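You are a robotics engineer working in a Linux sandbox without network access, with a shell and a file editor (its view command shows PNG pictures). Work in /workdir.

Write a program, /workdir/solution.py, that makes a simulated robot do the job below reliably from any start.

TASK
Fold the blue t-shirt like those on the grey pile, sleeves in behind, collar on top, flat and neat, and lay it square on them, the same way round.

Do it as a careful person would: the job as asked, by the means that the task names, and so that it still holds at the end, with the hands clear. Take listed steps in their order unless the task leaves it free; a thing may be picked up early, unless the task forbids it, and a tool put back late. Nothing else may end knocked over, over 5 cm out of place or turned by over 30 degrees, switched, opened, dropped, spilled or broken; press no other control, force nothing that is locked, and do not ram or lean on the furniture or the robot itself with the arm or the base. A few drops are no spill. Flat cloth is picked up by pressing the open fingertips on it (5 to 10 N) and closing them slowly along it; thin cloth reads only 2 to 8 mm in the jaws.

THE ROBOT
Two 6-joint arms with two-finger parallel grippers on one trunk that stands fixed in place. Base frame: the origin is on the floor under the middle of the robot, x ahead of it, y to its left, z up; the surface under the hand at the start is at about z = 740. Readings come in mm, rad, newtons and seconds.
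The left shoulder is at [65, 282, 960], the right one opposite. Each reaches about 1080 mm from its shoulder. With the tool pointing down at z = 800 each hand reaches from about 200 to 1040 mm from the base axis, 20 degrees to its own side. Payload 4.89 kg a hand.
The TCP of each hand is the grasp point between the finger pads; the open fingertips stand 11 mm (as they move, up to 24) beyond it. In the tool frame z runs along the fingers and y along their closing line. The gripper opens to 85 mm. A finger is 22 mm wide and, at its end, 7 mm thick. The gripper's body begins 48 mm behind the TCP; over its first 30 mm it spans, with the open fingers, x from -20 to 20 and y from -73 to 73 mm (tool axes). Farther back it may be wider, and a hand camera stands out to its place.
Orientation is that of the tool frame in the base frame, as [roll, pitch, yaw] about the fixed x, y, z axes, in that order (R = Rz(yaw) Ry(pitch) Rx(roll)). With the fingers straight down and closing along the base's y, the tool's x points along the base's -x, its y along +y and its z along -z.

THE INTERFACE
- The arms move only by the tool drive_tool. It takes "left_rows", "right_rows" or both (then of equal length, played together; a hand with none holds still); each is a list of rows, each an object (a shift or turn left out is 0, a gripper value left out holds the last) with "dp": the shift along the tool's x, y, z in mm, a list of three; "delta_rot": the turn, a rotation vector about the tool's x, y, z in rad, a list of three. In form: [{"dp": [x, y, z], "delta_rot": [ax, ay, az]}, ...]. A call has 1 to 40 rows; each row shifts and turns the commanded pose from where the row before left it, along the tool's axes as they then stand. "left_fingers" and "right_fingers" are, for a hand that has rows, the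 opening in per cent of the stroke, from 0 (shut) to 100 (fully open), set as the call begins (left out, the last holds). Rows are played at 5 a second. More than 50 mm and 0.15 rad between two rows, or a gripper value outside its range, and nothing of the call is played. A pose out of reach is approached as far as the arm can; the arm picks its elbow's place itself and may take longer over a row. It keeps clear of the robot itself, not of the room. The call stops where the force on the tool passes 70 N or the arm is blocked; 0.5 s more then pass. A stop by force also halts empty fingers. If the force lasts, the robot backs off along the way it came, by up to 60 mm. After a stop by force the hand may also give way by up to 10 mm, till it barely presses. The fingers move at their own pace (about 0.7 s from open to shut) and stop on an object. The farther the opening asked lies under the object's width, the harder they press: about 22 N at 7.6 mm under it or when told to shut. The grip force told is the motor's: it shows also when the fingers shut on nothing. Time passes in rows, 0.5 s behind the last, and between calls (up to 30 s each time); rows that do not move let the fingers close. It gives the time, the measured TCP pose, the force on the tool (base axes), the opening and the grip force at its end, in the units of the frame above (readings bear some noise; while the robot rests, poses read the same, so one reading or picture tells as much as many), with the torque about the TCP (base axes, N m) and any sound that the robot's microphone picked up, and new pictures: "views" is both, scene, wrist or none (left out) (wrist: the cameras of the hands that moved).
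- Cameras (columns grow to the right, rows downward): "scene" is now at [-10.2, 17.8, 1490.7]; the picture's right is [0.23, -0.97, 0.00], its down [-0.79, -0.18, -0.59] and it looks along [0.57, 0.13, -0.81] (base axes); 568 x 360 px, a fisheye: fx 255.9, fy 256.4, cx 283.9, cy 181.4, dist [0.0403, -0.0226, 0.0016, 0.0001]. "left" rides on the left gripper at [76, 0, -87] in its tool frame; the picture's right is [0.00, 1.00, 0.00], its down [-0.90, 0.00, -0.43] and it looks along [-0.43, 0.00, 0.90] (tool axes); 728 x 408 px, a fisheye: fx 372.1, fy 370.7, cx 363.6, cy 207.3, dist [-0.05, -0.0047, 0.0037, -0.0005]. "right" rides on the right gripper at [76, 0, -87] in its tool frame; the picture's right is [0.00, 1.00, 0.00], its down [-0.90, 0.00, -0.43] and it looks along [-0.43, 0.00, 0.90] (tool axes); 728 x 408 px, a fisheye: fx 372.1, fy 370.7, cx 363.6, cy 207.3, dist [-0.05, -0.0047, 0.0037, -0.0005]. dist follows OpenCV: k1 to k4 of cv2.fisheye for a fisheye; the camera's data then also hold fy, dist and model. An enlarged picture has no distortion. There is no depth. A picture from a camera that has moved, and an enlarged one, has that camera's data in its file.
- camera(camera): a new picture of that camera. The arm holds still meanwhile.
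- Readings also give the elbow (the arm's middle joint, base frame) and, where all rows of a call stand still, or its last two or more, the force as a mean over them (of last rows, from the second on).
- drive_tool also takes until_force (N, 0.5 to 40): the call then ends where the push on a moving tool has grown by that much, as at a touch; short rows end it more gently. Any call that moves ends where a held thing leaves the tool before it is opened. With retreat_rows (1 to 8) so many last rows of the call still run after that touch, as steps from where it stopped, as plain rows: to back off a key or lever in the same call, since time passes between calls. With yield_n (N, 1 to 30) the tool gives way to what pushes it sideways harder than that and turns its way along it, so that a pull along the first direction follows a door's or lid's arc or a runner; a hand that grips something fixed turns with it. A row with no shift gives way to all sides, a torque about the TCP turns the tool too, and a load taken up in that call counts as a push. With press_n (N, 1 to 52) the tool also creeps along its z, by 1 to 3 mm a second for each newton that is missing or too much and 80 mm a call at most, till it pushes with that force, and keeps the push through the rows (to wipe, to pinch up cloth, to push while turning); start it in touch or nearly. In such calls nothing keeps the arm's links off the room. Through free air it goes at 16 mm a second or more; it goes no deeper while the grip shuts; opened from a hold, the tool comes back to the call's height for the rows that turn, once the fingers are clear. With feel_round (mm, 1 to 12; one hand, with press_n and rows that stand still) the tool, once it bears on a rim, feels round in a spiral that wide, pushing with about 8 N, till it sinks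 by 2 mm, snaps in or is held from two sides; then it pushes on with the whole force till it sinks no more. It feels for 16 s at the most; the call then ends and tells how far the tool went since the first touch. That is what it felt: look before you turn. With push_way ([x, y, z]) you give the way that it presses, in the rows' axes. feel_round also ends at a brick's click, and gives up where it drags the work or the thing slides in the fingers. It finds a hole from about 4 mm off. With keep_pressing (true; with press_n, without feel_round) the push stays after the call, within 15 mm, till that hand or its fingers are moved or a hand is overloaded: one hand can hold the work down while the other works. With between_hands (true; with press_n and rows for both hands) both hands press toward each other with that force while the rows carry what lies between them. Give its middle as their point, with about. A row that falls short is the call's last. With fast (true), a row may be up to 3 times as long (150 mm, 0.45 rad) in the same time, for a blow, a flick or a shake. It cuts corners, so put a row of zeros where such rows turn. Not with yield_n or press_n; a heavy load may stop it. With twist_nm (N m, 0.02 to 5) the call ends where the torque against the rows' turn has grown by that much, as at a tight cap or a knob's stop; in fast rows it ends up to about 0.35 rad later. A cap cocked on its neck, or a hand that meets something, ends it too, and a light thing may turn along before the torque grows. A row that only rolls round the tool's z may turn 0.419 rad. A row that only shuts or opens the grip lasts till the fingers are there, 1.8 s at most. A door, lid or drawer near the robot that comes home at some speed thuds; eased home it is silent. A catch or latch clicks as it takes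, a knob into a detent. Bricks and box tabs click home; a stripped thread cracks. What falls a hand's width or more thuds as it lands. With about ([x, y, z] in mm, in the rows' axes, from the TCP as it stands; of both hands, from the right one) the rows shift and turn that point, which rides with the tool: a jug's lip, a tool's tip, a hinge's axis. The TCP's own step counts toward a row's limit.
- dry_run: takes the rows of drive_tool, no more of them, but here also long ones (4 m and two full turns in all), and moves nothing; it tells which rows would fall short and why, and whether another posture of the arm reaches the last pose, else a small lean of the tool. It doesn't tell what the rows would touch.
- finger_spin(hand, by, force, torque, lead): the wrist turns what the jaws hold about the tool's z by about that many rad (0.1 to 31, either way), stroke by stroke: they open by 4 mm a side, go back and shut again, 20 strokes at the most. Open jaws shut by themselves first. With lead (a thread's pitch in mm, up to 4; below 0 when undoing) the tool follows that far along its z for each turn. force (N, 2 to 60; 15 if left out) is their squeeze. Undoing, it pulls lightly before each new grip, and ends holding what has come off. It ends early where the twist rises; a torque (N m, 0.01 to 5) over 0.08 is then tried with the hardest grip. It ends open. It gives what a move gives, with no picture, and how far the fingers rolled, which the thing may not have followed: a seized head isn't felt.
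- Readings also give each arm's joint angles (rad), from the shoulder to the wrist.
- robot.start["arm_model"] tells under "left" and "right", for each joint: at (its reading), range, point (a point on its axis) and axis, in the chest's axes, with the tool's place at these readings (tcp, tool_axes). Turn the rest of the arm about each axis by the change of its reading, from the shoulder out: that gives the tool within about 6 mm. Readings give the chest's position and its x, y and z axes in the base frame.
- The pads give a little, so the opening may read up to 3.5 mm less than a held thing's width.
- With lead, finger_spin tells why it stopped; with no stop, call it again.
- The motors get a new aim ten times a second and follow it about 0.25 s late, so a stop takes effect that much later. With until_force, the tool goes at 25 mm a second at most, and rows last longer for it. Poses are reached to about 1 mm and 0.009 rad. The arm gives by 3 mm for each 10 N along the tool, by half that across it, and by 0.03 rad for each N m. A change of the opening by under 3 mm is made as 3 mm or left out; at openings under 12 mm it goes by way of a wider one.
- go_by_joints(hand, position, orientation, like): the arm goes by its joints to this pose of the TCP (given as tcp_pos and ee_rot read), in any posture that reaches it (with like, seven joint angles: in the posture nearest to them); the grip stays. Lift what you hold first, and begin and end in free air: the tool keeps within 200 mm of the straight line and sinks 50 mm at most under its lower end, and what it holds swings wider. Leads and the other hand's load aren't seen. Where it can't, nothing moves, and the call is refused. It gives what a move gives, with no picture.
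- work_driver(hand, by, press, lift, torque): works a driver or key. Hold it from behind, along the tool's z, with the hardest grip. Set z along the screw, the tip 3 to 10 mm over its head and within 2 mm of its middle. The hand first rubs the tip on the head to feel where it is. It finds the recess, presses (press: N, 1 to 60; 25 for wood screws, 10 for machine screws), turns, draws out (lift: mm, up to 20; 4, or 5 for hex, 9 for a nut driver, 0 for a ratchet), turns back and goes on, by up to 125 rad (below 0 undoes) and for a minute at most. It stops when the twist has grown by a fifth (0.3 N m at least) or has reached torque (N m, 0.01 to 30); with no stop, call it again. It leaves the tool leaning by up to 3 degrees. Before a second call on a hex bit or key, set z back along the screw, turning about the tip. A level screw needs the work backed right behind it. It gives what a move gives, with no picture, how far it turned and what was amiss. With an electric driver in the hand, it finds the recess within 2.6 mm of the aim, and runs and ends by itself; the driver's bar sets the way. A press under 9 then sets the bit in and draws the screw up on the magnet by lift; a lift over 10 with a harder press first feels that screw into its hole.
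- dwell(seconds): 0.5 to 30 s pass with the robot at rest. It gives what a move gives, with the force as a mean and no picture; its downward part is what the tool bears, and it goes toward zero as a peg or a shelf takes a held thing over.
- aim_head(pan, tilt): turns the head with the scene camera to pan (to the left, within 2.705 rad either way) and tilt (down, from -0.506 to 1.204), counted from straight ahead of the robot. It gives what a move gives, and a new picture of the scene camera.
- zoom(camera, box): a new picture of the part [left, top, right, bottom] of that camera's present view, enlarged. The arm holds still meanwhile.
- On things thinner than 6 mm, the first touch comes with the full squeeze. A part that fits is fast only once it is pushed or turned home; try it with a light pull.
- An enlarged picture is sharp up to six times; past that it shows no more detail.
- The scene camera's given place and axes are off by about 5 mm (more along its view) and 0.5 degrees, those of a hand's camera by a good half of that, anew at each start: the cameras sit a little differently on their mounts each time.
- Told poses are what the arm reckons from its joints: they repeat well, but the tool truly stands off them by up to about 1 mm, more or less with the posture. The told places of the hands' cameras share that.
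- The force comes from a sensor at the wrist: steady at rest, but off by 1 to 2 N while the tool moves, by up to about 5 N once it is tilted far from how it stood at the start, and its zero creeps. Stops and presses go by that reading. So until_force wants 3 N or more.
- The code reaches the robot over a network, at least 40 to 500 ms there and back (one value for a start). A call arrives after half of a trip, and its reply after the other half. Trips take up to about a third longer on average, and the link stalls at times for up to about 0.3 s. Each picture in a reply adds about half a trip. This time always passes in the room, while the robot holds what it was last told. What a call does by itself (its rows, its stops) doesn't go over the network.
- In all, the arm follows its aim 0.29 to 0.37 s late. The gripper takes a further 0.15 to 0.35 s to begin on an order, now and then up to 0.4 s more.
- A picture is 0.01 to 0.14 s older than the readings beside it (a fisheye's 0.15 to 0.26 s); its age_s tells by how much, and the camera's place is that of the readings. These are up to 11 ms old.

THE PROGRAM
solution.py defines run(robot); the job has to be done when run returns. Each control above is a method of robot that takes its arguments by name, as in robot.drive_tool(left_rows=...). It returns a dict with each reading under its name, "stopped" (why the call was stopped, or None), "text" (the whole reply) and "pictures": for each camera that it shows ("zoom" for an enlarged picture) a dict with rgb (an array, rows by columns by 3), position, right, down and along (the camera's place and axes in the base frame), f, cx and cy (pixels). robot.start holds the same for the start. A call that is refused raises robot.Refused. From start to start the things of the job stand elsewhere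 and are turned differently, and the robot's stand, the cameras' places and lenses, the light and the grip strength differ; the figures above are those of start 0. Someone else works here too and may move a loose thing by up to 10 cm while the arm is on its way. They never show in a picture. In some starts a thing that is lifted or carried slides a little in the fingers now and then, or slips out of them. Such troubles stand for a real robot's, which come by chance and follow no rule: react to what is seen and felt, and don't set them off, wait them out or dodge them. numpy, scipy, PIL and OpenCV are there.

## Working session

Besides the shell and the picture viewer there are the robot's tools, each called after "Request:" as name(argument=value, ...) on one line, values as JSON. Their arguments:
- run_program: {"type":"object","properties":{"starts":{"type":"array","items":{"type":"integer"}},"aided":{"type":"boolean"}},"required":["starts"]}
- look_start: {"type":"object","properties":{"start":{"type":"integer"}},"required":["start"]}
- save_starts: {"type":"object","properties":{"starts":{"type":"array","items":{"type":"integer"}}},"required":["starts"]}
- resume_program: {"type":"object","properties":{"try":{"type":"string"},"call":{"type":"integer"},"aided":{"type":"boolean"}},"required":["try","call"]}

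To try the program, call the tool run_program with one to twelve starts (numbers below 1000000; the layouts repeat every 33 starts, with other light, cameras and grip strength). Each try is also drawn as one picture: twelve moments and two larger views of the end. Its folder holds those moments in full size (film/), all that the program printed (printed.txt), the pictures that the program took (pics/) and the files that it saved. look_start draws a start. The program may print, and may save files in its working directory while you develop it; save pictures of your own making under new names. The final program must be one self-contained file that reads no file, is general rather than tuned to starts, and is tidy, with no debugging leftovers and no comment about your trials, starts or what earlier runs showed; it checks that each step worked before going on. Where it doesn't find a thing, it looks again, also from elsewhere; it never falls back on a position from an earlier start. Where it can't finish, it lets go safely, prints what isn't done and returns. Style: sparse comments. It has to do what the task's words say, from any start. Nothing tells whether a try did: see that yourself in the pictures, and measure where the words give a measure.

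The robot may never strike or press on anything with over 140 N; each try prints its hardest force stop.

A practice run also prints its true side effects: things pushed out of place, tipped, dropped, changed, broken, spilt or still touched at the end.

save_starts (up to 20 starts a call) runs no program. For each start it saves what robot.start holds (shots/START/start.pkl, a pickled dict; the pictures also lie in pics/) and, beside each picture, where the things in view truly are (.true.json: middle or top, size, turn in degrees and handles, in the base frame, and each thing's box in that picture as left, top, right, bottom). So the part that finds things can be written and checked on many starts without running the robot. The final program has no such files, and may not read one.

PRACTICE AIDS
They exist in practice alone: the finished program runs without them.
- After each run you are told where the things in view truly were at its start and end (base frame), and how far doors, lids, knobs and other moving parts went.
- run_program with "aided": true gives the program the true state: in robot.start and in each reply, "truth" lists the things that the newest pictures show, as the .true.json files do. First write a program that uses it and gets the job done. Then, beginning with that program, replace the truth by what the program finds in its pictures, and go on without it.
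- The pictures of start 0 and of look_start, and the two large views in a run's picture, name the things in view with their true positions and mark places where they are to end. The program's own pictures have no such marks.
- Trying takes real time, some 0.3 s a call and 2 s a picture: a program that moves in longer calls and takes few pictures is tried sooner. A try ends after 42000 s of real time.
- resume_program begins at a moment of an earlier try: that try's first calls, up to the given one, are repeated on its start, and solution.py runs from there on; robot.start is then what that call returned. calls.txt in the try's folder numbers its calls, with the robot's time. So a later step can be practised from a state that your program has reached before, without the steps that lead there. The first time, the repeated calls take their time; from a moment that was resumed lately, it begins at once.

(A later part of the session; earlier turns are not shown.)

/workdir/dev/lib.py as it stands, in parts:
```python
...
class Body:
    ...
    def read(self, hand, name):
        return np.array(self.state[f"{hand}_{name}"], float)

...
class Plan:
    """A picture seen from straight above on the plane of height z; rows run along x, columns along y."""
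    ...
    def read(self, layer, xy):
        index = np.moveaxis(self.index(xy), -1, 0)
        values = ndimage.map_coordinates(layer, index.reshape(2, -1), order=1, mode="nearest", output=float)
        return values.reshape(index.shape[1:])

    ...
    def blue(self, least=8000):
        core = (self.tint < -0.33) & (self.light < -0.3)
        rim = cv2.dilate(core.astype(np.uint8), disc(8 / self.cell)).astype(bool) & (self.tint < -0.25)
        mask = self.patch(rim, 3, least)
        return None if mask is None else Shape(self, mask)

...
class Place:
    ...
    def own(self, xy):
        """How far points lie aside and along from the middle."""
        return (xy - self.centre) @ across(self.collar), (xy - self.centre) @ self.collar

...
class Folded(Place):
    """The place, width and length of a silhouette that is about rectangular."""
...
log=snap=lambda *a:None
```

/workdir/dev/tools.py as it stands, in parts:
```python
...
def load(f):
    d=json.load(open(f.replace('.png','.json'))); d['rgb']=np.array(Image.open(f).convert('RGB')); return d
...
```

View /workdir/pics/a.png

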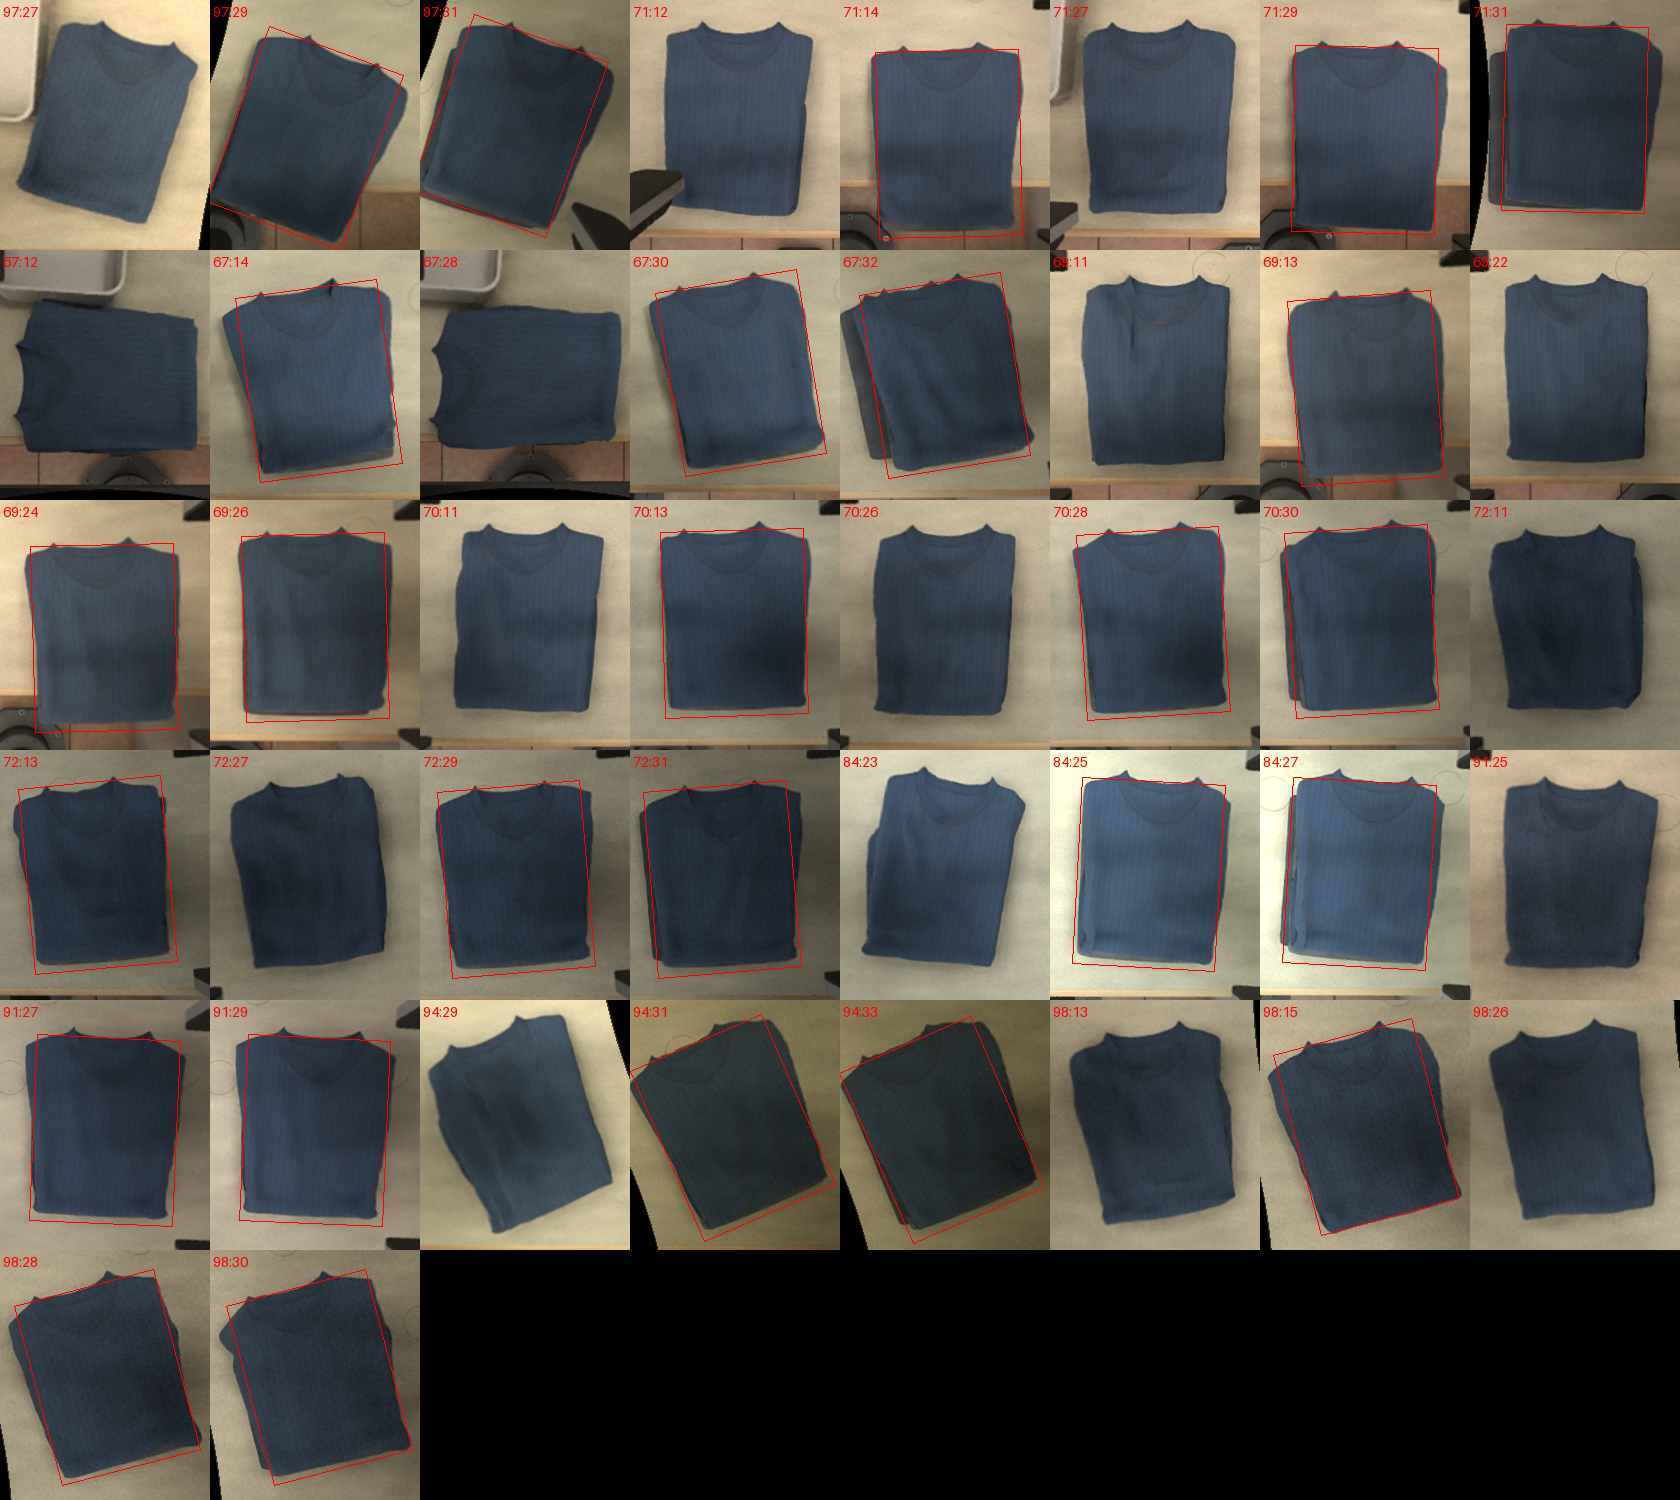

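```bash
cd /workdir/dev && cat vis.py
```

```text
def project(picture, points):
    """Pixel coordinates of base-frame points, and which of them the picture shows."""
    d = np.asarray(points, np.float32) - np.asarray(picture["position"], np.float32)
    x, y, z = (d @ np.asarray(picture[k], np.float32) for k in ("right", "down", "along"))
    if picture.get("model") == "fisheye":
        r = np.maximum(np.hypot(x, y), 1e-6)
        t = np.arctan2(r, z)
        k1, k2, k3, k4 = (float(k) for k in picture["dist"])
        t2 = t * t
        scale = t * (1 + t2 * (k1 + t2 * (k2 + t2 * (k3 + t2 * k4)))) / r
        ahead = t < 1.0
    else:
        scale = 1 / np.maximum(z, 1.0)
        ahead = z > 1
    u = float(picture["cx"]) + float(picture["f"]) * x * scale
    v = float(picture["cy"]) + float(picture.get("fy", picture["f"])) * y * scale
    rows, columns = picture["rgb"].shape[:2]
    return u, v, ahead & (u > 1) & (v > 1) & (u < columns - 2) & (v < rows - 2)


def disc(radius):
    size = 2 * max(1, int(round(radius))) + 1
    return cv2.getStructuringElement(cv2.MORPH_ELLIPSE, (size, size))


class Plan:
    """A picture seen from straight above on the plane of height z; rows run along x, columns along y."""

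    def __init__(self, picture, low, high, z, cell=2.0, balls=None, part=1.0):
        self.low, self.cell, self.z = np.array(low, float), cell, z
        xs, ys = (np.arange(low[i], high[i], cell, dtype=np.float32) for i in (0, 1))
        self.xy = np.stack(np.meshgrid(xs, ys, indexing="ij"), -1)
        points = np.dstack([self.xy, np.full(self.xy.shape[:2], z, np.float32)])
        u, v, self.seen = project(picture, points)
        if balls is not None:
            rays = points[::4, ::4] - np.asarray(picture["position"], np.float32)
            rays /= np.linalg.norm(rays, axis=2, keepdims=True)
            to = (balls[0] - picture["position"]).astype(np.float32)
            touch = np.sqrt(np.maximum((to**2).sum(1) - (balls[1] + 8)**2, 0))
            hidden = (rays @ to.T > touch).any(2)
            self.seen &= ~hidden.repeat(4, 0).repeat(4, 1)[:len(xs), :len(ys)]
        self.rgb = cv2.remap(picture["rgb"], u, v, cv2.INTER_LINEAR)
        soft = cv2.GaussianBlur(self.rgb.astype(np.float32), (0, 0), 1.0)
        logs, level = np.log(soft + 4), soft.max(2)
        yellow = (logs[..., 0] + logs[..., 1]) / 2 - logs[..., 2]
        self.light = logs[..., 1] - (np.percentile(logs[..., 1][self.seen], 88) if self.seen.any() else 0)
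        bright = self.seen & (level < 246) & (self.light > -0.22)
        table = self.table_yellow(level[bright], yellow[bright], level) if bright.sum() > 40 else 0.1
        self.seen &= v < part * len(picture["rgb"])
        # Yellowness against the table top: about -0.2 on the grey shirts and -0.5 on the blue one.
        self.tint = np.where(self.seen & (level < 246), yellow - table, 0)

    @staticmethod
    def table_yellow(levels, yellows, wanted):
        """The table top is the yellowest of the bright things, but it pales where it is overexposed."""
        bands = np.array_split(np.argsort(-levels), 8)
        tops = np.maximum.accumulate([np.median(yellows[band]) for band in bands])
        return np.interp(-wanted, [-levels[band].mean() for band in bands], tops)

    def index(self, xy):
        return (np.asarray(xy) - self.low) / self.cell

    def read(self, layer, xy):
        index = np.moveaxis(self.index(xy), -1, 0)
        values = ndimage.map_coordinates(layer, index.reshape(2, -1), order=1, mode="nearest", output=float)
        return values.reshape(index.shape[1:])

    def patch(self, mask, thin, least):
        """The largest connected part of the mask, without threads and holes, if it has the least area."""
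        labels, count = ndimage.label(cv2.morphologyEx(mask.astype(np.uint8), cv2.MORPH_OPEN, disc(thin / self.cell)))
        sizes = np.bincount(labels.ravel())[1:]
        if not count or sizes.max() * self.cell**2 < least:
            return None
        return ndimage.binary_fill_holes(labels == 1 + np.argmax(sizes))

    def blue(self, least=8000):
        core = (self.tint < -0.33) & (self.light < -0.3)
        rim = cv2.dilate(core.astype(np.uint8), disc(8 / self.cell)).astype(bool) & (self.tint < -0.25)
        mask = self.patch(rim, 3, least)
        return None if mask is None else Shape(self, mask)

    def grey(self, least=15000, where=True):
        mask = self.patch(where & (self.tint < -0.1) & (self.tint > -0.28) & (self.light < -0.3), 9, least)
        return None if mask is None else Shape(self, mask)

    def filled(self, points):
        mask = np.zeros(self.seen.shape, np.uint8)
        return cv2.fillConvexPoly(mask, cv2.convexHull(self.index(points)[:, ::-1].round().astype(np.int32)), 1) > 0

    def distance(self, mask):
        """Signed distance from the mask."""
        out, inside = (cv2.distanceTransform(m.astype(np.uint8), cv2.DIST_L2, 5) for m in (~mask, mask))
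        return np.minimum(out - inside, 1000) * self.cell


def resampled(polygon, step):
    """Points and outward normals at even steps round a polygon."""
    ring = np.vstack([polygon, polygon[:1]])
    if np.sum(ring[:-1, 0] * ring[1:, 1] - ring[1:, 0] * ring[:-1, 1]) < 0:
        ring = ring[::-1]
    run = np.r_[0, np.cumsum(np.linalg.norm(np.diff(ring, axis=0), axis=1))]
    points = np.stack([np.interp(np.arange(0, run[-1], step), run, ring[:, i]) for i in (0, 1)], 1)
    tangents = np.roll(points, -2, 0) - np.roll(points, 2, 0)
    return points, tangents[:, ::-1] * [1, -1] / np.maximum(np.linalg.norm(tangents, axis=1, keepdims=True), 1e-6)


class Shape:
    """A silhouette on a plan, with those parts of its outline that are real edges."""

    STEP = 4.0

    def __init__(self, plan, mask):
        self.plan, self.mask = plan, mask
        self.inside = plan.xy[mask]
        self.area, self.centre = mask.sum() * plan.cell**2, self.inside.mean(0)
        ring = max(cv2.findContours(mask.astype(np.uint8), cv2.RETR_EXTERNAL, cv2.CHAIN_APPROX_NONE)[0], key=len)
        ring = ndimage.gaussian_filter1d(ring[:, 0, ::-1] * plan.cell + plan.low, 1.2, axis=0, mode="wrap")
        points, normals = resampled(ring, self.STEP)
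        real = plan.read(np.pad(plan.seen[2:-2, 2:-2], 2).astype(np.float32), points + 6 * normals) > 0.99
        self.points, self.normals = (points + plan.cell / 2 * normals)[real], normals[real]

    def sharpness(self, points, radius=50):
        kernel = disc(radius / self.plan.cell).astype(np.float32)
        return 1 - 2 * self.plan.read(cv2.filter2D(self.mask.astype(np.float32), -1, kernel / kernel.sum()), points)

    def inward(self, tip, radius=50):
        return unit(self.inside[np.linalg.norm(self.inside - tip, axis=1) < radius].mean(0) - tip)

    def ends(self):
        apart = spatial.distance.cdist(self.points, self.points)
        return self.points[list(np.unravel_index(np.argmax(apart), apart.shape))]

    def tip(self, xy, outward, within):
        """The point near xy that stands out farthest; None where no such edge shows."""
        d = self.points - xy
        near = (np.linalg.norm(d, axis=1) < within) & (self.normals @ outward > 0.3)
        return self.points[near][np.argmax((d @ outward - 0.3 * np.abs(d @ across(outward)))[near])] if near.any() else None

    def edge(self, xy, direction, within=45):
        """How far beyond xy the edge that faces the direction lies; nan where there is none."""
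        d = self.points - xy
        near = (np.abs(d @ across(direction)) < 9) & (np.abs(d @ direction) < within) & (self.normals @ direction > 0.3)
        return float(np.median(d[near] @ direction)) if near.any() else np.nan


def votes(model, normals, weights, shape, angle, cell=8.0):
    """The shift at which most of the turned model lies on the outline, and its count."""
    i, j = np.nonzero(spun(normals, angle) @ shape.normals[::2].T > 0.97)
    if not len(i):
        return 0.0, np.zeros(2)
    shifts = shape.points[::2][j] - spun(model, angle)[i]
    low = shifts.min(0)
    bins = ((shifts - low) / cell).astype(int)
    size = bins.max(0) + 1
    counts = np.bincount(bins[:, 0] * size[1] + bins[:, 1], weights[i], minlength=size.prod()).reshape(size).astype(np.float32)
    counts = cv2.GaussianBlur(counts, (0, 0), 0.9, borderType=cv2.BORDER_CONSTANT)
    return float(counts.max()), low + (np.array(np.unravel_index(counts.argmax(), counts.shape)) + 0.5) * cell


def settle(model, normals, shape, shift, angle, turning=True):
    """Draws the model onto the outline; gives its shift, its angle and each point's distance from it."""
    tree = spatial.cKDTree(np.hstack([shape.points, 25 * shape.normals]))
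    for scale in (16, 12, 9, 7, 5, 5, 5):
        p, n = spun(model, angle), spun(normals, angle)
        gap, j = tree.query(np.hstack([p + shift, 25 * n]))
        weight = 1 / (1 + (gap / scale)**2)**2
        rows = np.c_[n, turning * (p[:, 0] * n[:, 1] - p[:, 1] * n[:, 0]) / 300]
        miss = np.sum((shape.points[j] - p - shift) * n, axis=1)
        step = np.linalg.solve(rows.T * weight @ rows + 3 * np.eye(3), rows.T @ (weight * miss))
        shift, angle = shift + step[:2], angle + step[2] / 300
    return shift, angle, tree.query(np.hstack([spun(model, angle) + shift, 25 * spun(normals, angle)]))[0]


def first_rim(coords, profile, seed, direction):
    """Where the table's wooden rim first shows on a tint profile, going out from the seed."""
    order = np.flatnonzero(direction * (coords - seed) > 0)[::direction]
    rise = profile[order] - ndimage.median_filter(profile[order], 25, origin=12, mode="nearest")
    hits = np.flatnonzero((rise > 0.04) & (profile[order] > 0.04))
    return float(coords[order[hits[0]]]) + 12 * direction if len(hits) else None


def table_edges(plan, seed):
    xs, ys = plan.xy[:, 0, 0], plan.xy[0, :, 1]
    band = np.percentile(plan.tint[:, np.abs(ys - seed[1]) < 400], 70, axis=1)
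    return first_rim(xs, band, seed[0], -1), first_rim(xs, band, seed[0], 1)


def table_end(plan, seed):
    return first_rim(plan.xy[0, :, 1], np.percentile(plan.tint[15:-22], 70, axis=0), seed, -1)


class Place:
    """Where a folded shirt lies: its middle and the direction of its collar end."""

    def __init__(self, centre, collar):
        self.centre, self.collar = centre, collar

    def at(self, aside, along):
        return self.centre + np.multiply.outer(along, self.collar) + np.multiply.outer(aside, across(self.collar))

    def own(self, xy):
        """How far points lie aside and along from the middle."""
        return (xy - self.centre) @ across(self.collar), (xy - self.centre) @ self.collar

    def corners(self):
        return self.at(np.array([1, 1, -1, -1]) * WIDTH / 2, np.array([1, -1, -1, 1]) * (FOLDED / 2 - 8))

    def moved(self, by):
        return Place(self.centre + by, self.collar)


class Folded(Place):
    """The place, width and length of a silhouette that is about rectangular."""

    def __init__(self, shape, collar=None):
        turns = np.exp(4j * np.arctan2(shape.normals[:, 1], shape.normals[:, 0]))
        mean = turns.mean()
        for _ in range(2):
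            mean = turns[np.abs(np.angle(turns / mean)) < 0.9].mean()
        axes = [way(np.angle(mean) / 4 + k * np.pi / 2) for k in range(4)]
        ends = [self.extent(shape, a) for a in axes]
        centre = axes[0] * (ends[0] - ends[2]) / 2 + axes[1] * (ends[1] - ends[3]) / 2
        first = int(ends[1] + ends[3] > ends[0] + ends[2])
        k = max((first, first + 2), key=lambda k: self.neck(shape, centre, axes[k])) if collar is None else int(np.argmax(axes @ collar))
        self.collar, self.notch, self.shape = axes[k], self.neck(shape, centre, axes[k]), shape
        self.width = ends[k - 1] + ends[k - 3]
        # The neck points stand out beyond the rest of the collar end.
        top, bottom = ends[k] + 17, -ends[k - 2]
        self.length = top - bottom
        self.centre = centre + self.collar * ((top + bottom) / 2 - centre @ self.collar)

    @staticmethod
    def extent(shape, axis):
        facing = shape.normals @ axis > 0.8
        return float(np.median(shape.points[facing] @ axis)) if facing.any() else float(np.max(shape.points @ axis))

    @staticmethod
    def neck(shape, centre, axis):
        along, aside = (shape.points - centre) @ axis, np.abs((shape.points - centre) @ across(axis))
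        middle, points, shoulders = (along[(aside >= a) & (aside < b)].max(initial=0) for a, b in ((0, 25), (55, 95), (115, 135)))
        return points - (middle + shoulders) / 2

    def like_pile(self):
        return abs(self.width - WIDTH) < 40 and abs(self.length - FOLDED) < 45 and self.shape.area > 0.8 * WIDTH * FOLDED

    def fault(self, widths, lengths):
        """What keeps the silhouette from being a neat folded shirt with a size in these ranges, if anything."""
        aside, along = self.own(self.shape.points)
        neck = (along > self.length / 2 - 45) & (np.abs(aside) < 105)
        peaks = [aside[part][np.argmax(along[part])] for part in (neck & (aside > 20), neck & (aside < -20)) if part.any()]
        log('   folded', self.centre.round(), self.collar, 'size', round(self.width), round(self.length), 'ext', round(np.ptp(aside)), round(np.ptp(along)),
            'fill', round(self.shape.area / np.ptp(aside) / np.ptp(along), 3), 'notch', round(self.notch), 'peaks', np.round(peaks))
        if not (widths[0] < np.ptp(aside) < widths[1] and lengths[0] < np.ptp(along) < lengths[1]):
            return "its size is off"
        if self.shape.area < 0.84 * np.ptp(aside) * np.ptp(along):
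            return "it is not square"
        if self.notch < 4 or len(peaks) < 2 or abs(sum(peaks)) > 50 or peaks[0] - peaks[1] < 105:
            return "its collar does not show in the middle"
        return None


# Half of the flat shirt's outline: down from the neck points, and aside from its middle.
HALF = np.array([[24, 0], [22, 25], [15, 52], [0, 75], [22, 100], [58, 205], [159, 370], [298, 298], [281, 252], [690, 245], [690, 0]], float)
OUTLINE = np.vstack([HALF, HALF[-2:0:-1] * [1, -1]])
LENGTH = HALF[-1, 0]
STATIONS = np.arange(80.0, 660.0, 38.0)


class Pattern:
    """The flat shirt's outline, laid on a silhouette where it fits best."""

    MODEL, NORMALS = resampled(OUTLINE, 6.0)
    # The neck and the sleeves' ends tell more than the long straight edges do.
    WEIGHTS = np.select([MODEL[:, 0] < 32, np.abs(MODEL[:, 1]) > 260, MODEL[:, 0] < 290], [3.0, 1.6, 1.0], 0.6)

    def __init__(self, shape, near, expected=None):
        """Where the shirt has just been laid, expected gives the neck's place and the heading of the hem from it."""
        self.shape, self.near = shape, near
        angles = np.radians(np.arange(0, 360, 3))
        found = [votes(self.MODEL[::2], self.NORMALS[::2], self.WEIGHTS[::2], shape, a) for a in angles]
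        counts = np.array([f[0] for f in found])
        peaks = np.flatnonzero(counts == ndimage.maximum_filter1d(counts, 5, mode="wrap"))
        guesses = [(found[k][1], angles[k]) for k in peaks[np.argsort(-counts[peaks])][:8]]
        fits = [settle(self.MODEL, self.NORMALS, shape, *guess) for guess in guesses + [expected] * bool(expected)]
        likely = lambda fit: bool(expected) and np.linalg.norm(fit[0] - expected[0]) < 90 and abs(wrap(fit[1] - expected[1])) < 0.4
        self.origin, self.angle, self.gaps = best = max(fits, key=lambda fit: self.merit(fit) + 0.15 * likely(fit))
        self.quality, self.shown = self.merit(best), self.on_table(best)
        # The collar has to end in the middle, so the middle line is drawn through the neck as it lies.
        neck = (self.MODEL[:, 0] < 40) & (np.abs(self.MODEL[:, 1]) < 110)
        origin, _, gaps = settle(self.MODEL[neck], self.NORMALS[neck], shape, self.origin, self.angle, turning=False)
        if np.mean(gaps < 9) > 0.6 and np.linalg.norm(origin - self.origin) < 35:
            self.origin, self.angle = origin, heading(self.at(LENGTH, 0) - origin)
        self.down = way(self.angle)

    def on_table(self, fit):
        return (spun(self.MODEL, fit[1]) + fit[0])[:, 0] > self.near + 10

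    def merit(self, fit):
        sample = spun(self.shape.inside[::len(self.shape.inside) // 300 + 1] - fit[0], -fit[1])
        outside = np.mean([cv2.pointPolygonTest(OUTLINE.astype(np.float32), tuple(map(float, p)), True) < -15 for p in sample])
        return np.average(np.where(self.on_table(fit), fit[2] < 11, 0.25), weights=self.WEIGHTS) - 0.5 * outside

    def at(self, down, aside):
        return self.origin + spun(np.stack(np.broadcast_arrays(down, aside), -1), self.angle)

    def share(self, down=(-9, 999), aside=(-999, 999), within=12, overhang=False):
        """How much of that part of the outline shows in the silhouette or, if that is allowed, hangs over the table's edge."""
        d, a = self.MODEL.T
        good = np.where(self.shown, self.gaps < within, overhang)
        return float(np.mean(good[(d > down[0]) & (d < down[1]) & (a > min(aside)) & (a < max(aside))]))

    def corner(self):
        """A corner of the hem or of a sleeve that shows in the silhouette, if there is one."""
        for xy in np.vstack([HALF[[9, 6]], HALF[[9, 6]] * [1, -1]]):
            if self.share(xy[0] + np.array([-60, 60]), xy[1] + np.array([-60, 60]), 16) > 0.75:
                return self.at(*xy)
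        return None

    def lies_open(self, side, hem=32):
        """Whether that side lies flat from the neck to the shoulder and round the hem corner."""
        parts = (((0, 62), (70, 185), 16), ((680, 999), (90, 235), hem), ((400, 660), (230, 270), 22))
        return all(self.share(down, np.multiply(aside, side), within, True) > 0.7 for down, aside, within in parts)

    def widths(self, side):
        """How far the silhouette reaches to that side, from the shoulder down to the hem."""
        down, aside = spun(self.shape.points - self.origin, -self.angle).T
        return np.array([np.max(side * aside[np.abs(down - d) < 20], initial=0) for d in STATIONS])

    def neck_seam(self, picture):
        """How clearly the picture shows the deep neck seam that only the front has."""
        down, aside = np.mgrid[0:200, -130:130]
        u, v, _ = project(picture, np.dstack([self.at(down, aside), np.full(down.shape, self.shape.plan.z)]))
        grey = np.log(cv2.remap(picture["rgb"], u, v, cv2.INTER_CUBIC).mean(2, dtype=np.float32) + 4)
        lines = cv2.GaussianBlur(grey, (0, 0), 3.0) - cv2.GaussianBlur(grey, (0, 0), 1.0)
        lines = np.clip(lines / (1.5 * np.median(np.abs(lines[60:])) + 1e-6), -2, 3)
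        t, wide, deep, skew = np.meshgrid(np.linspace(-1.05, 1.05, 60), np.arange(70, 92, 3), np.arange(62, 106, 1.5),
                                          np.arange(-24, 25, 3), indexing="ij")
        curves = [10 + deep * np.cos(t), 130 + wide * np.sin(t) + skew * np.cos(t)]
        return float(ndimage.map_coordinates(lines, curves, order=1).mean(0).max())
```

```bash
cd /workdir/dev && cat core.py tools.py && sed -n 236,262p job.py
```

```text
from collections import namedtuple
from functools import partial
from itertools import islice, product

import cv2
import numpy as np
from scipy import ndimage, spatial
from scipy.spatial.transform import Rotation

HANDS = ("left", "right")
SIDE = {"left": 1.0, "right": -1.0}
UP = np.array([0.0, 0.0, 1.0])
TABLE, PILE_TOP, TUB_TOP = 740.0, 779.0, 815.0
WIDTH, FOLDED = 286.0, 372.0
# The sides open a little whenever the shirt hangs, so they are folded narrower: to this, at the shoulders and at the hem.
STRIP = np.array([258.0, 268.0])


def unit(v):
    v = np.asarray(v, float)
    return v / max(np.linalg.norm(v), 1e-9)


def heading(v):
    return float(np.arctan2(v[1], v[0]))


def way(angle):
    return np.array([np.cos(angle), np.sin(angle)])


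def across(v):
    return np.array([-v[1], v[0]])


def spun(points, angle):
    return np.asarray(points) @ np.array([way(angle), across(way(angle))])


def wrap(angle):
    return (angle + np.pi) % (2 * np.pi) - np.pi


def at(xy, z):
    return np.array([xy[0], xy[1], z], float)


def turn_between(a, b):
    return Rotation.from_matrix(a.T @ b).as_rotvec()


def other(hand):
    return "right" if hand == "left" else "left"


def dot(a, b):
    return np.sum(a * b, axis=-1)


def frame(v):
    """The tool's axes in one pose or many: fingers down, closing across the yaw, then leant along the lean vector."""
    lean = Rotation.from_rotvec(v[..., [5, 4, 3]] * [1, -1, 0])
    return (lean * Rotation.from_rotvec(v[..., 3:4] * UP)).as_matrix() * [-1, 1, -1]


class Arm:
    """Closed-form kinematics of one arm, elbow up."""

    UPPER, FORE, OFFSET, WRIST, HAND = 425.0, 392.2, 134.0, 100.0, 242.0

    def __init__(self, hand, start):
        model = start["arm_model"][hand]
        self.side = SIDE[hand]
        self.base = np.array(model["point"][0]) + np.array(start["chest position"])
        self.range = np.array(model["range"])[[0, 1, 3, 4, 5, 6]] + [0.08, -0.08]
        # Folded any tighter, the arm meets its own base.
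        self.range[1, 0], self.range[2, 1] = -0.75, 2.68

    def bearing(self, p):
        x, y = (np.asarray(p)[..., :2] - self.base[:2]).T
        return np.arctan2(y, x) + self.side * np.arcsin(np.minimum(1.0, self.OFFSET / np.hypot(x, y)))

    def solve(self, p, R):
        """Joint angles and the stretch that is left (mm, below 0 out of reach)."""
        x, z = R[..., 0], R[..., 2]
        wrist = p - self.HAND * z
        psi = self.bearing(wrist)
        e = np.stack([np.cos(psi), np.sin(psi), 0 * psi], -1)
        n = e[..., [1, 0, 2]] * [-1, 1, 0]
        a = np.cross(z, n)
        a /= np.linalg.norm(a, axis=-1, keepdims=True) + 1e-9
        v = wrist - self.WRIST * a - self.base
        r, h = dot(v, e), v[..., 2]
        span = np.hypot(r, h)
        elbow = np.arccos(np.clip((span**2 - self.UPPER**2 - self.FORE**2) / (2 * self.UPPER * self.FORE), -1, 1))
        shoulder = np.arctan2(r, h) - np.arctan2(self.FORE * np.sin(elbow), self.UPPER + self.FORE * np.cos(elbow))
        pitch = shoulder + elbow - np.arctan2(-a[..., 2], dot(a, e))
        swing = np.arccos(np.clip(-self.side * dot(z, n), -1, 1))
        roll = self.side * np.arctan2(dot(np.cross(a, x), z), -dot(a, x))
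        return np.stack([-self.side * psi, shoulder, elbow, pitch, swing, roll], -1), self.UPPER + self.FORE - span

    def reaches(self, v, spare=12.0):
        q, stretch = self.solve(v[..., :3], frame(v))
        inside = np.all((q > self.range[:, 0]) & (q < self.range[:, 1]), axis=-1)
        unwound = np.abs(self.side * v[..., 3] + q[..., 0] - q[..., 5]) < np.pi
        return inside & unwound & (stretch > spare) & (np.abs(np.sin(q[..., 4])) > 0.25)

    def balls(self, p, R):
        """Centres and radii of balls that cover the arm; the last one covers the fingers."""
        q, _ = self.solve(p, R)
        psi = -self.side * q[0]
        e, inward = at(way(psi), 0), -self.side * at(way(psi + np.pi / 2), 0)
        elbow = self.base + self.UPPER * (np.sin(q[1]) * e + np.cos(q[1]) * UP)
        wrist = p - self.HAND * R[:, 2]
        a = unit(np.cross(R[:, 2], -self.side * inward))
        knuckle = wrist - self.WRIST * a
        fore = knuckle - self.OFFSET * inward
        links = [(self.base, self.base + 160 * inward, 70), (self.base + 138 * inward, elbow + 138 * inward, 48),
                 (elbow - 10 * inward, elbow + 160 * inward, 66),
                 (elbow, fore, 44), (fore - 20 * inward, knuckle, 46), (knuckle - 25 * a, wrist, 46),
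                 (wrist - 25 * R[:, 2], p - 125 * R[:, 2], 46), (p + R @ [0, -15, -105], p + R @ [0, 15, -105], 42),
                 (p + R @ [0, -52, -66], p + R @ [0, 52, -66], 22),
                 (p + R @ [76, -8, -105], p + R @ [76, 8, -105], 32), (p + R @ [0, -36, -36], p + R @ [0, 36, -36], 19)]
        steps = [np.linspace(a, b, 2 + int(np.linalg.norm(b - a) / 45)) for a, b, _ in links]
        return np.vstack([*steps, p]), np.repeat([r for _, _, r in links] + [34], [len(s) for s in steps] + [1])
import json,pickle,glob,os,re,numpy as np,cv2
from PIL import Image,ImageDraw
np.set_printoptions(precision=2,suppress=True,linewidth=200)
def load(f):
    d=json.load(open(f.replace('.png','.json'))); d['rgb']=np.array(Image.open(f).convert('RGB')); return d
def start(s): return pickle.load(open(f'/workdir/shots/{s}/start.pkl','rb'))
def show(rgb): return np.ascontiguousarray(rgb[::-1,::-1])
def grid(ims,out,cols=4,labels=None):
    w=max(i.shape[1] for i in ims); H=max(i.shape[0] for i in ims); rows=(len(ims)+cols-1)//cols
    o=Image.new('RGB',(w*min(cols,len(ims)),H*rows))
    for k,i in enumerate(ims):
        im=Image.fromarray(i if i.ndim==3 else np.dstack([i]*3))
        if labels: ImageDraw.Draw(im).text((3,3),str(labels[k]),fill=(255,0,0),font_size=14)
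        o.paste(im,(w*(k%cols),H*(k//cols)))
    o.save(out)
XE={s:k for k,v in {200:(0,7,24,32),250:(1,2,6,10,17,20,25),300:(8,11,12,14,18,19,23,26),350:(28,),400:(4,9,16,22,27,29),450:(13,15,21),500:(3,31),550:(5,30)}.items() for s in v}
def calls(run,s,kind='*'):
    return [(int(os.path.basename(f)[1:4]),pickle.load(open(f,'rb'))) for f in sorted(glob.glob(f'/workdir/runs/{run}_start{s}/c[0-9][0-9][0-9]_{kind}.pkl'))]
        """Folds under: pinches the fold line at both ends, lifts it till the flap hangs and brings it back."""
        lead = V['lead']

        def plan(low, held, shift):
            taut = {h: xy + V['taut'] * unit(xy - held[other(h)]) for h, xy in held.items()}
            by = lambda d: {h: xy + d * toward for h, xy in taut.items()}
            legs = self.legs({h: low[h][3] for h in HANDS}, (by(20), 30, 0, {"speed": 150}), (by(rise + 10 - shift), rise, 0, {"speed": 300}),
                             (by(rise + 10 - shift), rise, 0, {"rows": 2}), (by(rise - 20 - lead - shift), rise - 25, 0, {"speed": 200}),
                             (by(45 - lead - shift), 45, 0, {"speed": V['down']}), (by(V['end'] - shift), above + 3, 0, {"speed": 110}))
            return legs if legs and self.free(legs, low) else None

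        order = HANDS if spots[0].xy[1] > spots[1].xy[1] else HANDS[::-1]
        for shift, hands in product(shifts, (order, order[::-1])):
            both = dict(zip(hands, spots))
            for grip in islice(self.grips(both, opening=opening, above=above), 6):
                legs = plan(grip[1], {h: s.xy for h, s in both.items()}, shift)
                if legs:
                    log('   tuck', *[s.xy for s in spots], hands, shift)
                    held = self.pinch(both, grip, self.shirt, opening)
                    legs = plan(self.body.now, held, shift) or legs
                    self.go(*legs[:3], views="scene")
                    self.go(*legs[3:])
                    return self.let_go()
        return None

    def fold_error(self, pattern, side):
        """By how much that side is too wide at the shoulder and at the hem, and how far it is from straight."""
```

```bash
cd /workdir/dev && cat > flare.py <<'E'
"""flare.py runs: widths of the strip (collar->hem) and of the packets after it (collar->fold)"""
import sys,re; from tools import *; import lib as S
ims=[]; names=[]
for run in sys.argv[1:]:
  for d in sorted(glob.glob(f'/workdir/runs/{run}_start*')):
    L=open(d+'/log.txt').read().split('\n'); k=None; row=None
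    for l in L:
        m=re.match(r'SNAP (\d+) look',l)
        if m: k=int(m[1])
        m=re.match(r'   folded \[(.*?)\] \[(.*?)\] size (\d+) (\d+)',l)
        if m and int(m[4])>600:
            if row: print(*row)
            v=pickle.load(open(f'{d}/v{k:02d}.pkl','rb')); c=np.array(m[1].split(),float); col=np.array(m[2].split(),float)
            plan=S.Plan(v['zoom'],c-450,c+450,746.); sh=plan.blue(); F=S.Folded(sh,col); a,b=F.own(sh.points); dn=F.length/2-b
            neck=(dn<45)&(abs(a)<105); mid=np.mean([a[p][np.argmin(dn[p])] for p in (neck&(a>20),neck&(a<-20))])
            prof=np.array([[np.max(s*(a[np.abs(dn-x)<12]),initial=0) for x in (65,120,190,260,335,420,500,580,660)] for s in (1,-1)])
            row=[run,d.split('start')[1].rjust(2),str(prof.sum(0).round().astype(int)),f'neck {mid:3.0f}']
        m=re.match(r'PROFILE \[(.*?)\]',l)
        if m and row and len(row)<6: row.append('-> '+' '.join(m[1].split()[::-1]))
    if row: print(*row)
E
python flare.py 026 027
```

```text
026  1 [264 263 256 256 261 268 276 278 276] neck  12
026 12 [250 250 246 242 247 249 260 266 269] neck -10
026 16 [246 242 242 245 256 258 256 262 258] neck  -5 -> 277 282 279 263 253 -> 290 293 286 274 268
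026  2 [262 253 250 248 250 250 256 259 266] neck   8 -> 288 286 273 261 245 -> 285 289 278 264 256
026 22 [263 260 258 254 246 248 256 265 267] neck  -3 -> 289 301 292 271 261 -> 293 306 295 284 269
026 23 [262 258 252 252 252 256 252 252 253] neck  -2 -> 294 296 284 272 262 -> 297 297 282 272 266
026 30 [256 250 248 243 248 252 260 262 265] neck  -4
026  8 [261 259 257 255 257 259 261 263 266] neck  -8 -> 282 283 278 270 265 -> 303 298 286 273 267
027 67 [268 270 268 267 268 269 267 268 272] neck   2 -> 306 298 293 284 264 -> 334 324 301 283 279
027 67 [256 251 251 250 252 252 258 263 264] neck   2
027 67 [257 256 256 252 252 256 264 273 276] neck   4 -> 276 284 278 268 254 -> 296 297 282 275 272
027 69 [266 265 272 272 268 268 268 270 268] neck -15 -> 288 288 285 271 265 -> 304 309 300 288 280
027 69 [258 259 256 256 256 259 262 272 284] neck  -2 -> 282 284 280 273 268 -> 306 300 287 278 272
027 70 [253 252 253 255 255 261 266 269 271] neck   3 -> 278 281 280 275 271 -> 297 298 283 272 267
027 70 [262 258 254 252 253 262 260 262 263] neck   3 -> 274 274 269 263 253 -> 298 291 276 269 263
027 71 [252 250 254 262 264 268 272 282 279] neck -13 -> 287 283 282 273 237 -> 298 300 283 271 270
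027 71 [270 264 261 264 268 271 275 276 266] neck   7 -> 300 297 286 274 270 -> 308 306 290 282 275
027 72 [265 262 260 259 261 260 258 261 270] neck   7 -> 286 300 292 279 266 -> 304 293 286 266 262
027 72 [266 266 263 264 268 268 273 277 284] neck   1 -> 290 295 284 282 267 -> 309 309 294 275 272
027 79 [266 262 268 266 262 270 277 278 278] neck -13 -> 285 292 292 285 269 -> 320 317 304 285 271
027 84 [262 260 250 250 252 252 250 260 264] neck   6 -> 278 276 283 270 258 -> 291 287 285 284 272
027 91 [260 264 260 257 256 256 256 257 261] neck  -2 -> 304 296 285 275 263 -> 316 307 292 282 262
027 94 [262 258 259 256 257 266 264 268 266] neck   7 -> 289 299 291 277 259 -> 317 313 297 283 272
027 96 [267 265 266 264 260 258 257 257 273] neck -12 -> 306 307 294 280 271
027 96 [257 253 251 251 245 251 257 261 271] neck   3 -> 288 281 278 269 256 -> 317 315 292 275 265
027 97 [263 268 270 269 271 274 277 263 261] neck  -3 -> 283 285 279 270 269 -> 321 314 297 285 278
027 98 [258 252 253 258 262 265 266 270 273] neck  -6 -> 301 296 297 281 266 -> 326 331 308 293 280
027 98 [262 265 258 256 260 264 267 269 266] neck  -7 -> 294 284 277 275 272 -> 311 315 309 292 286
```

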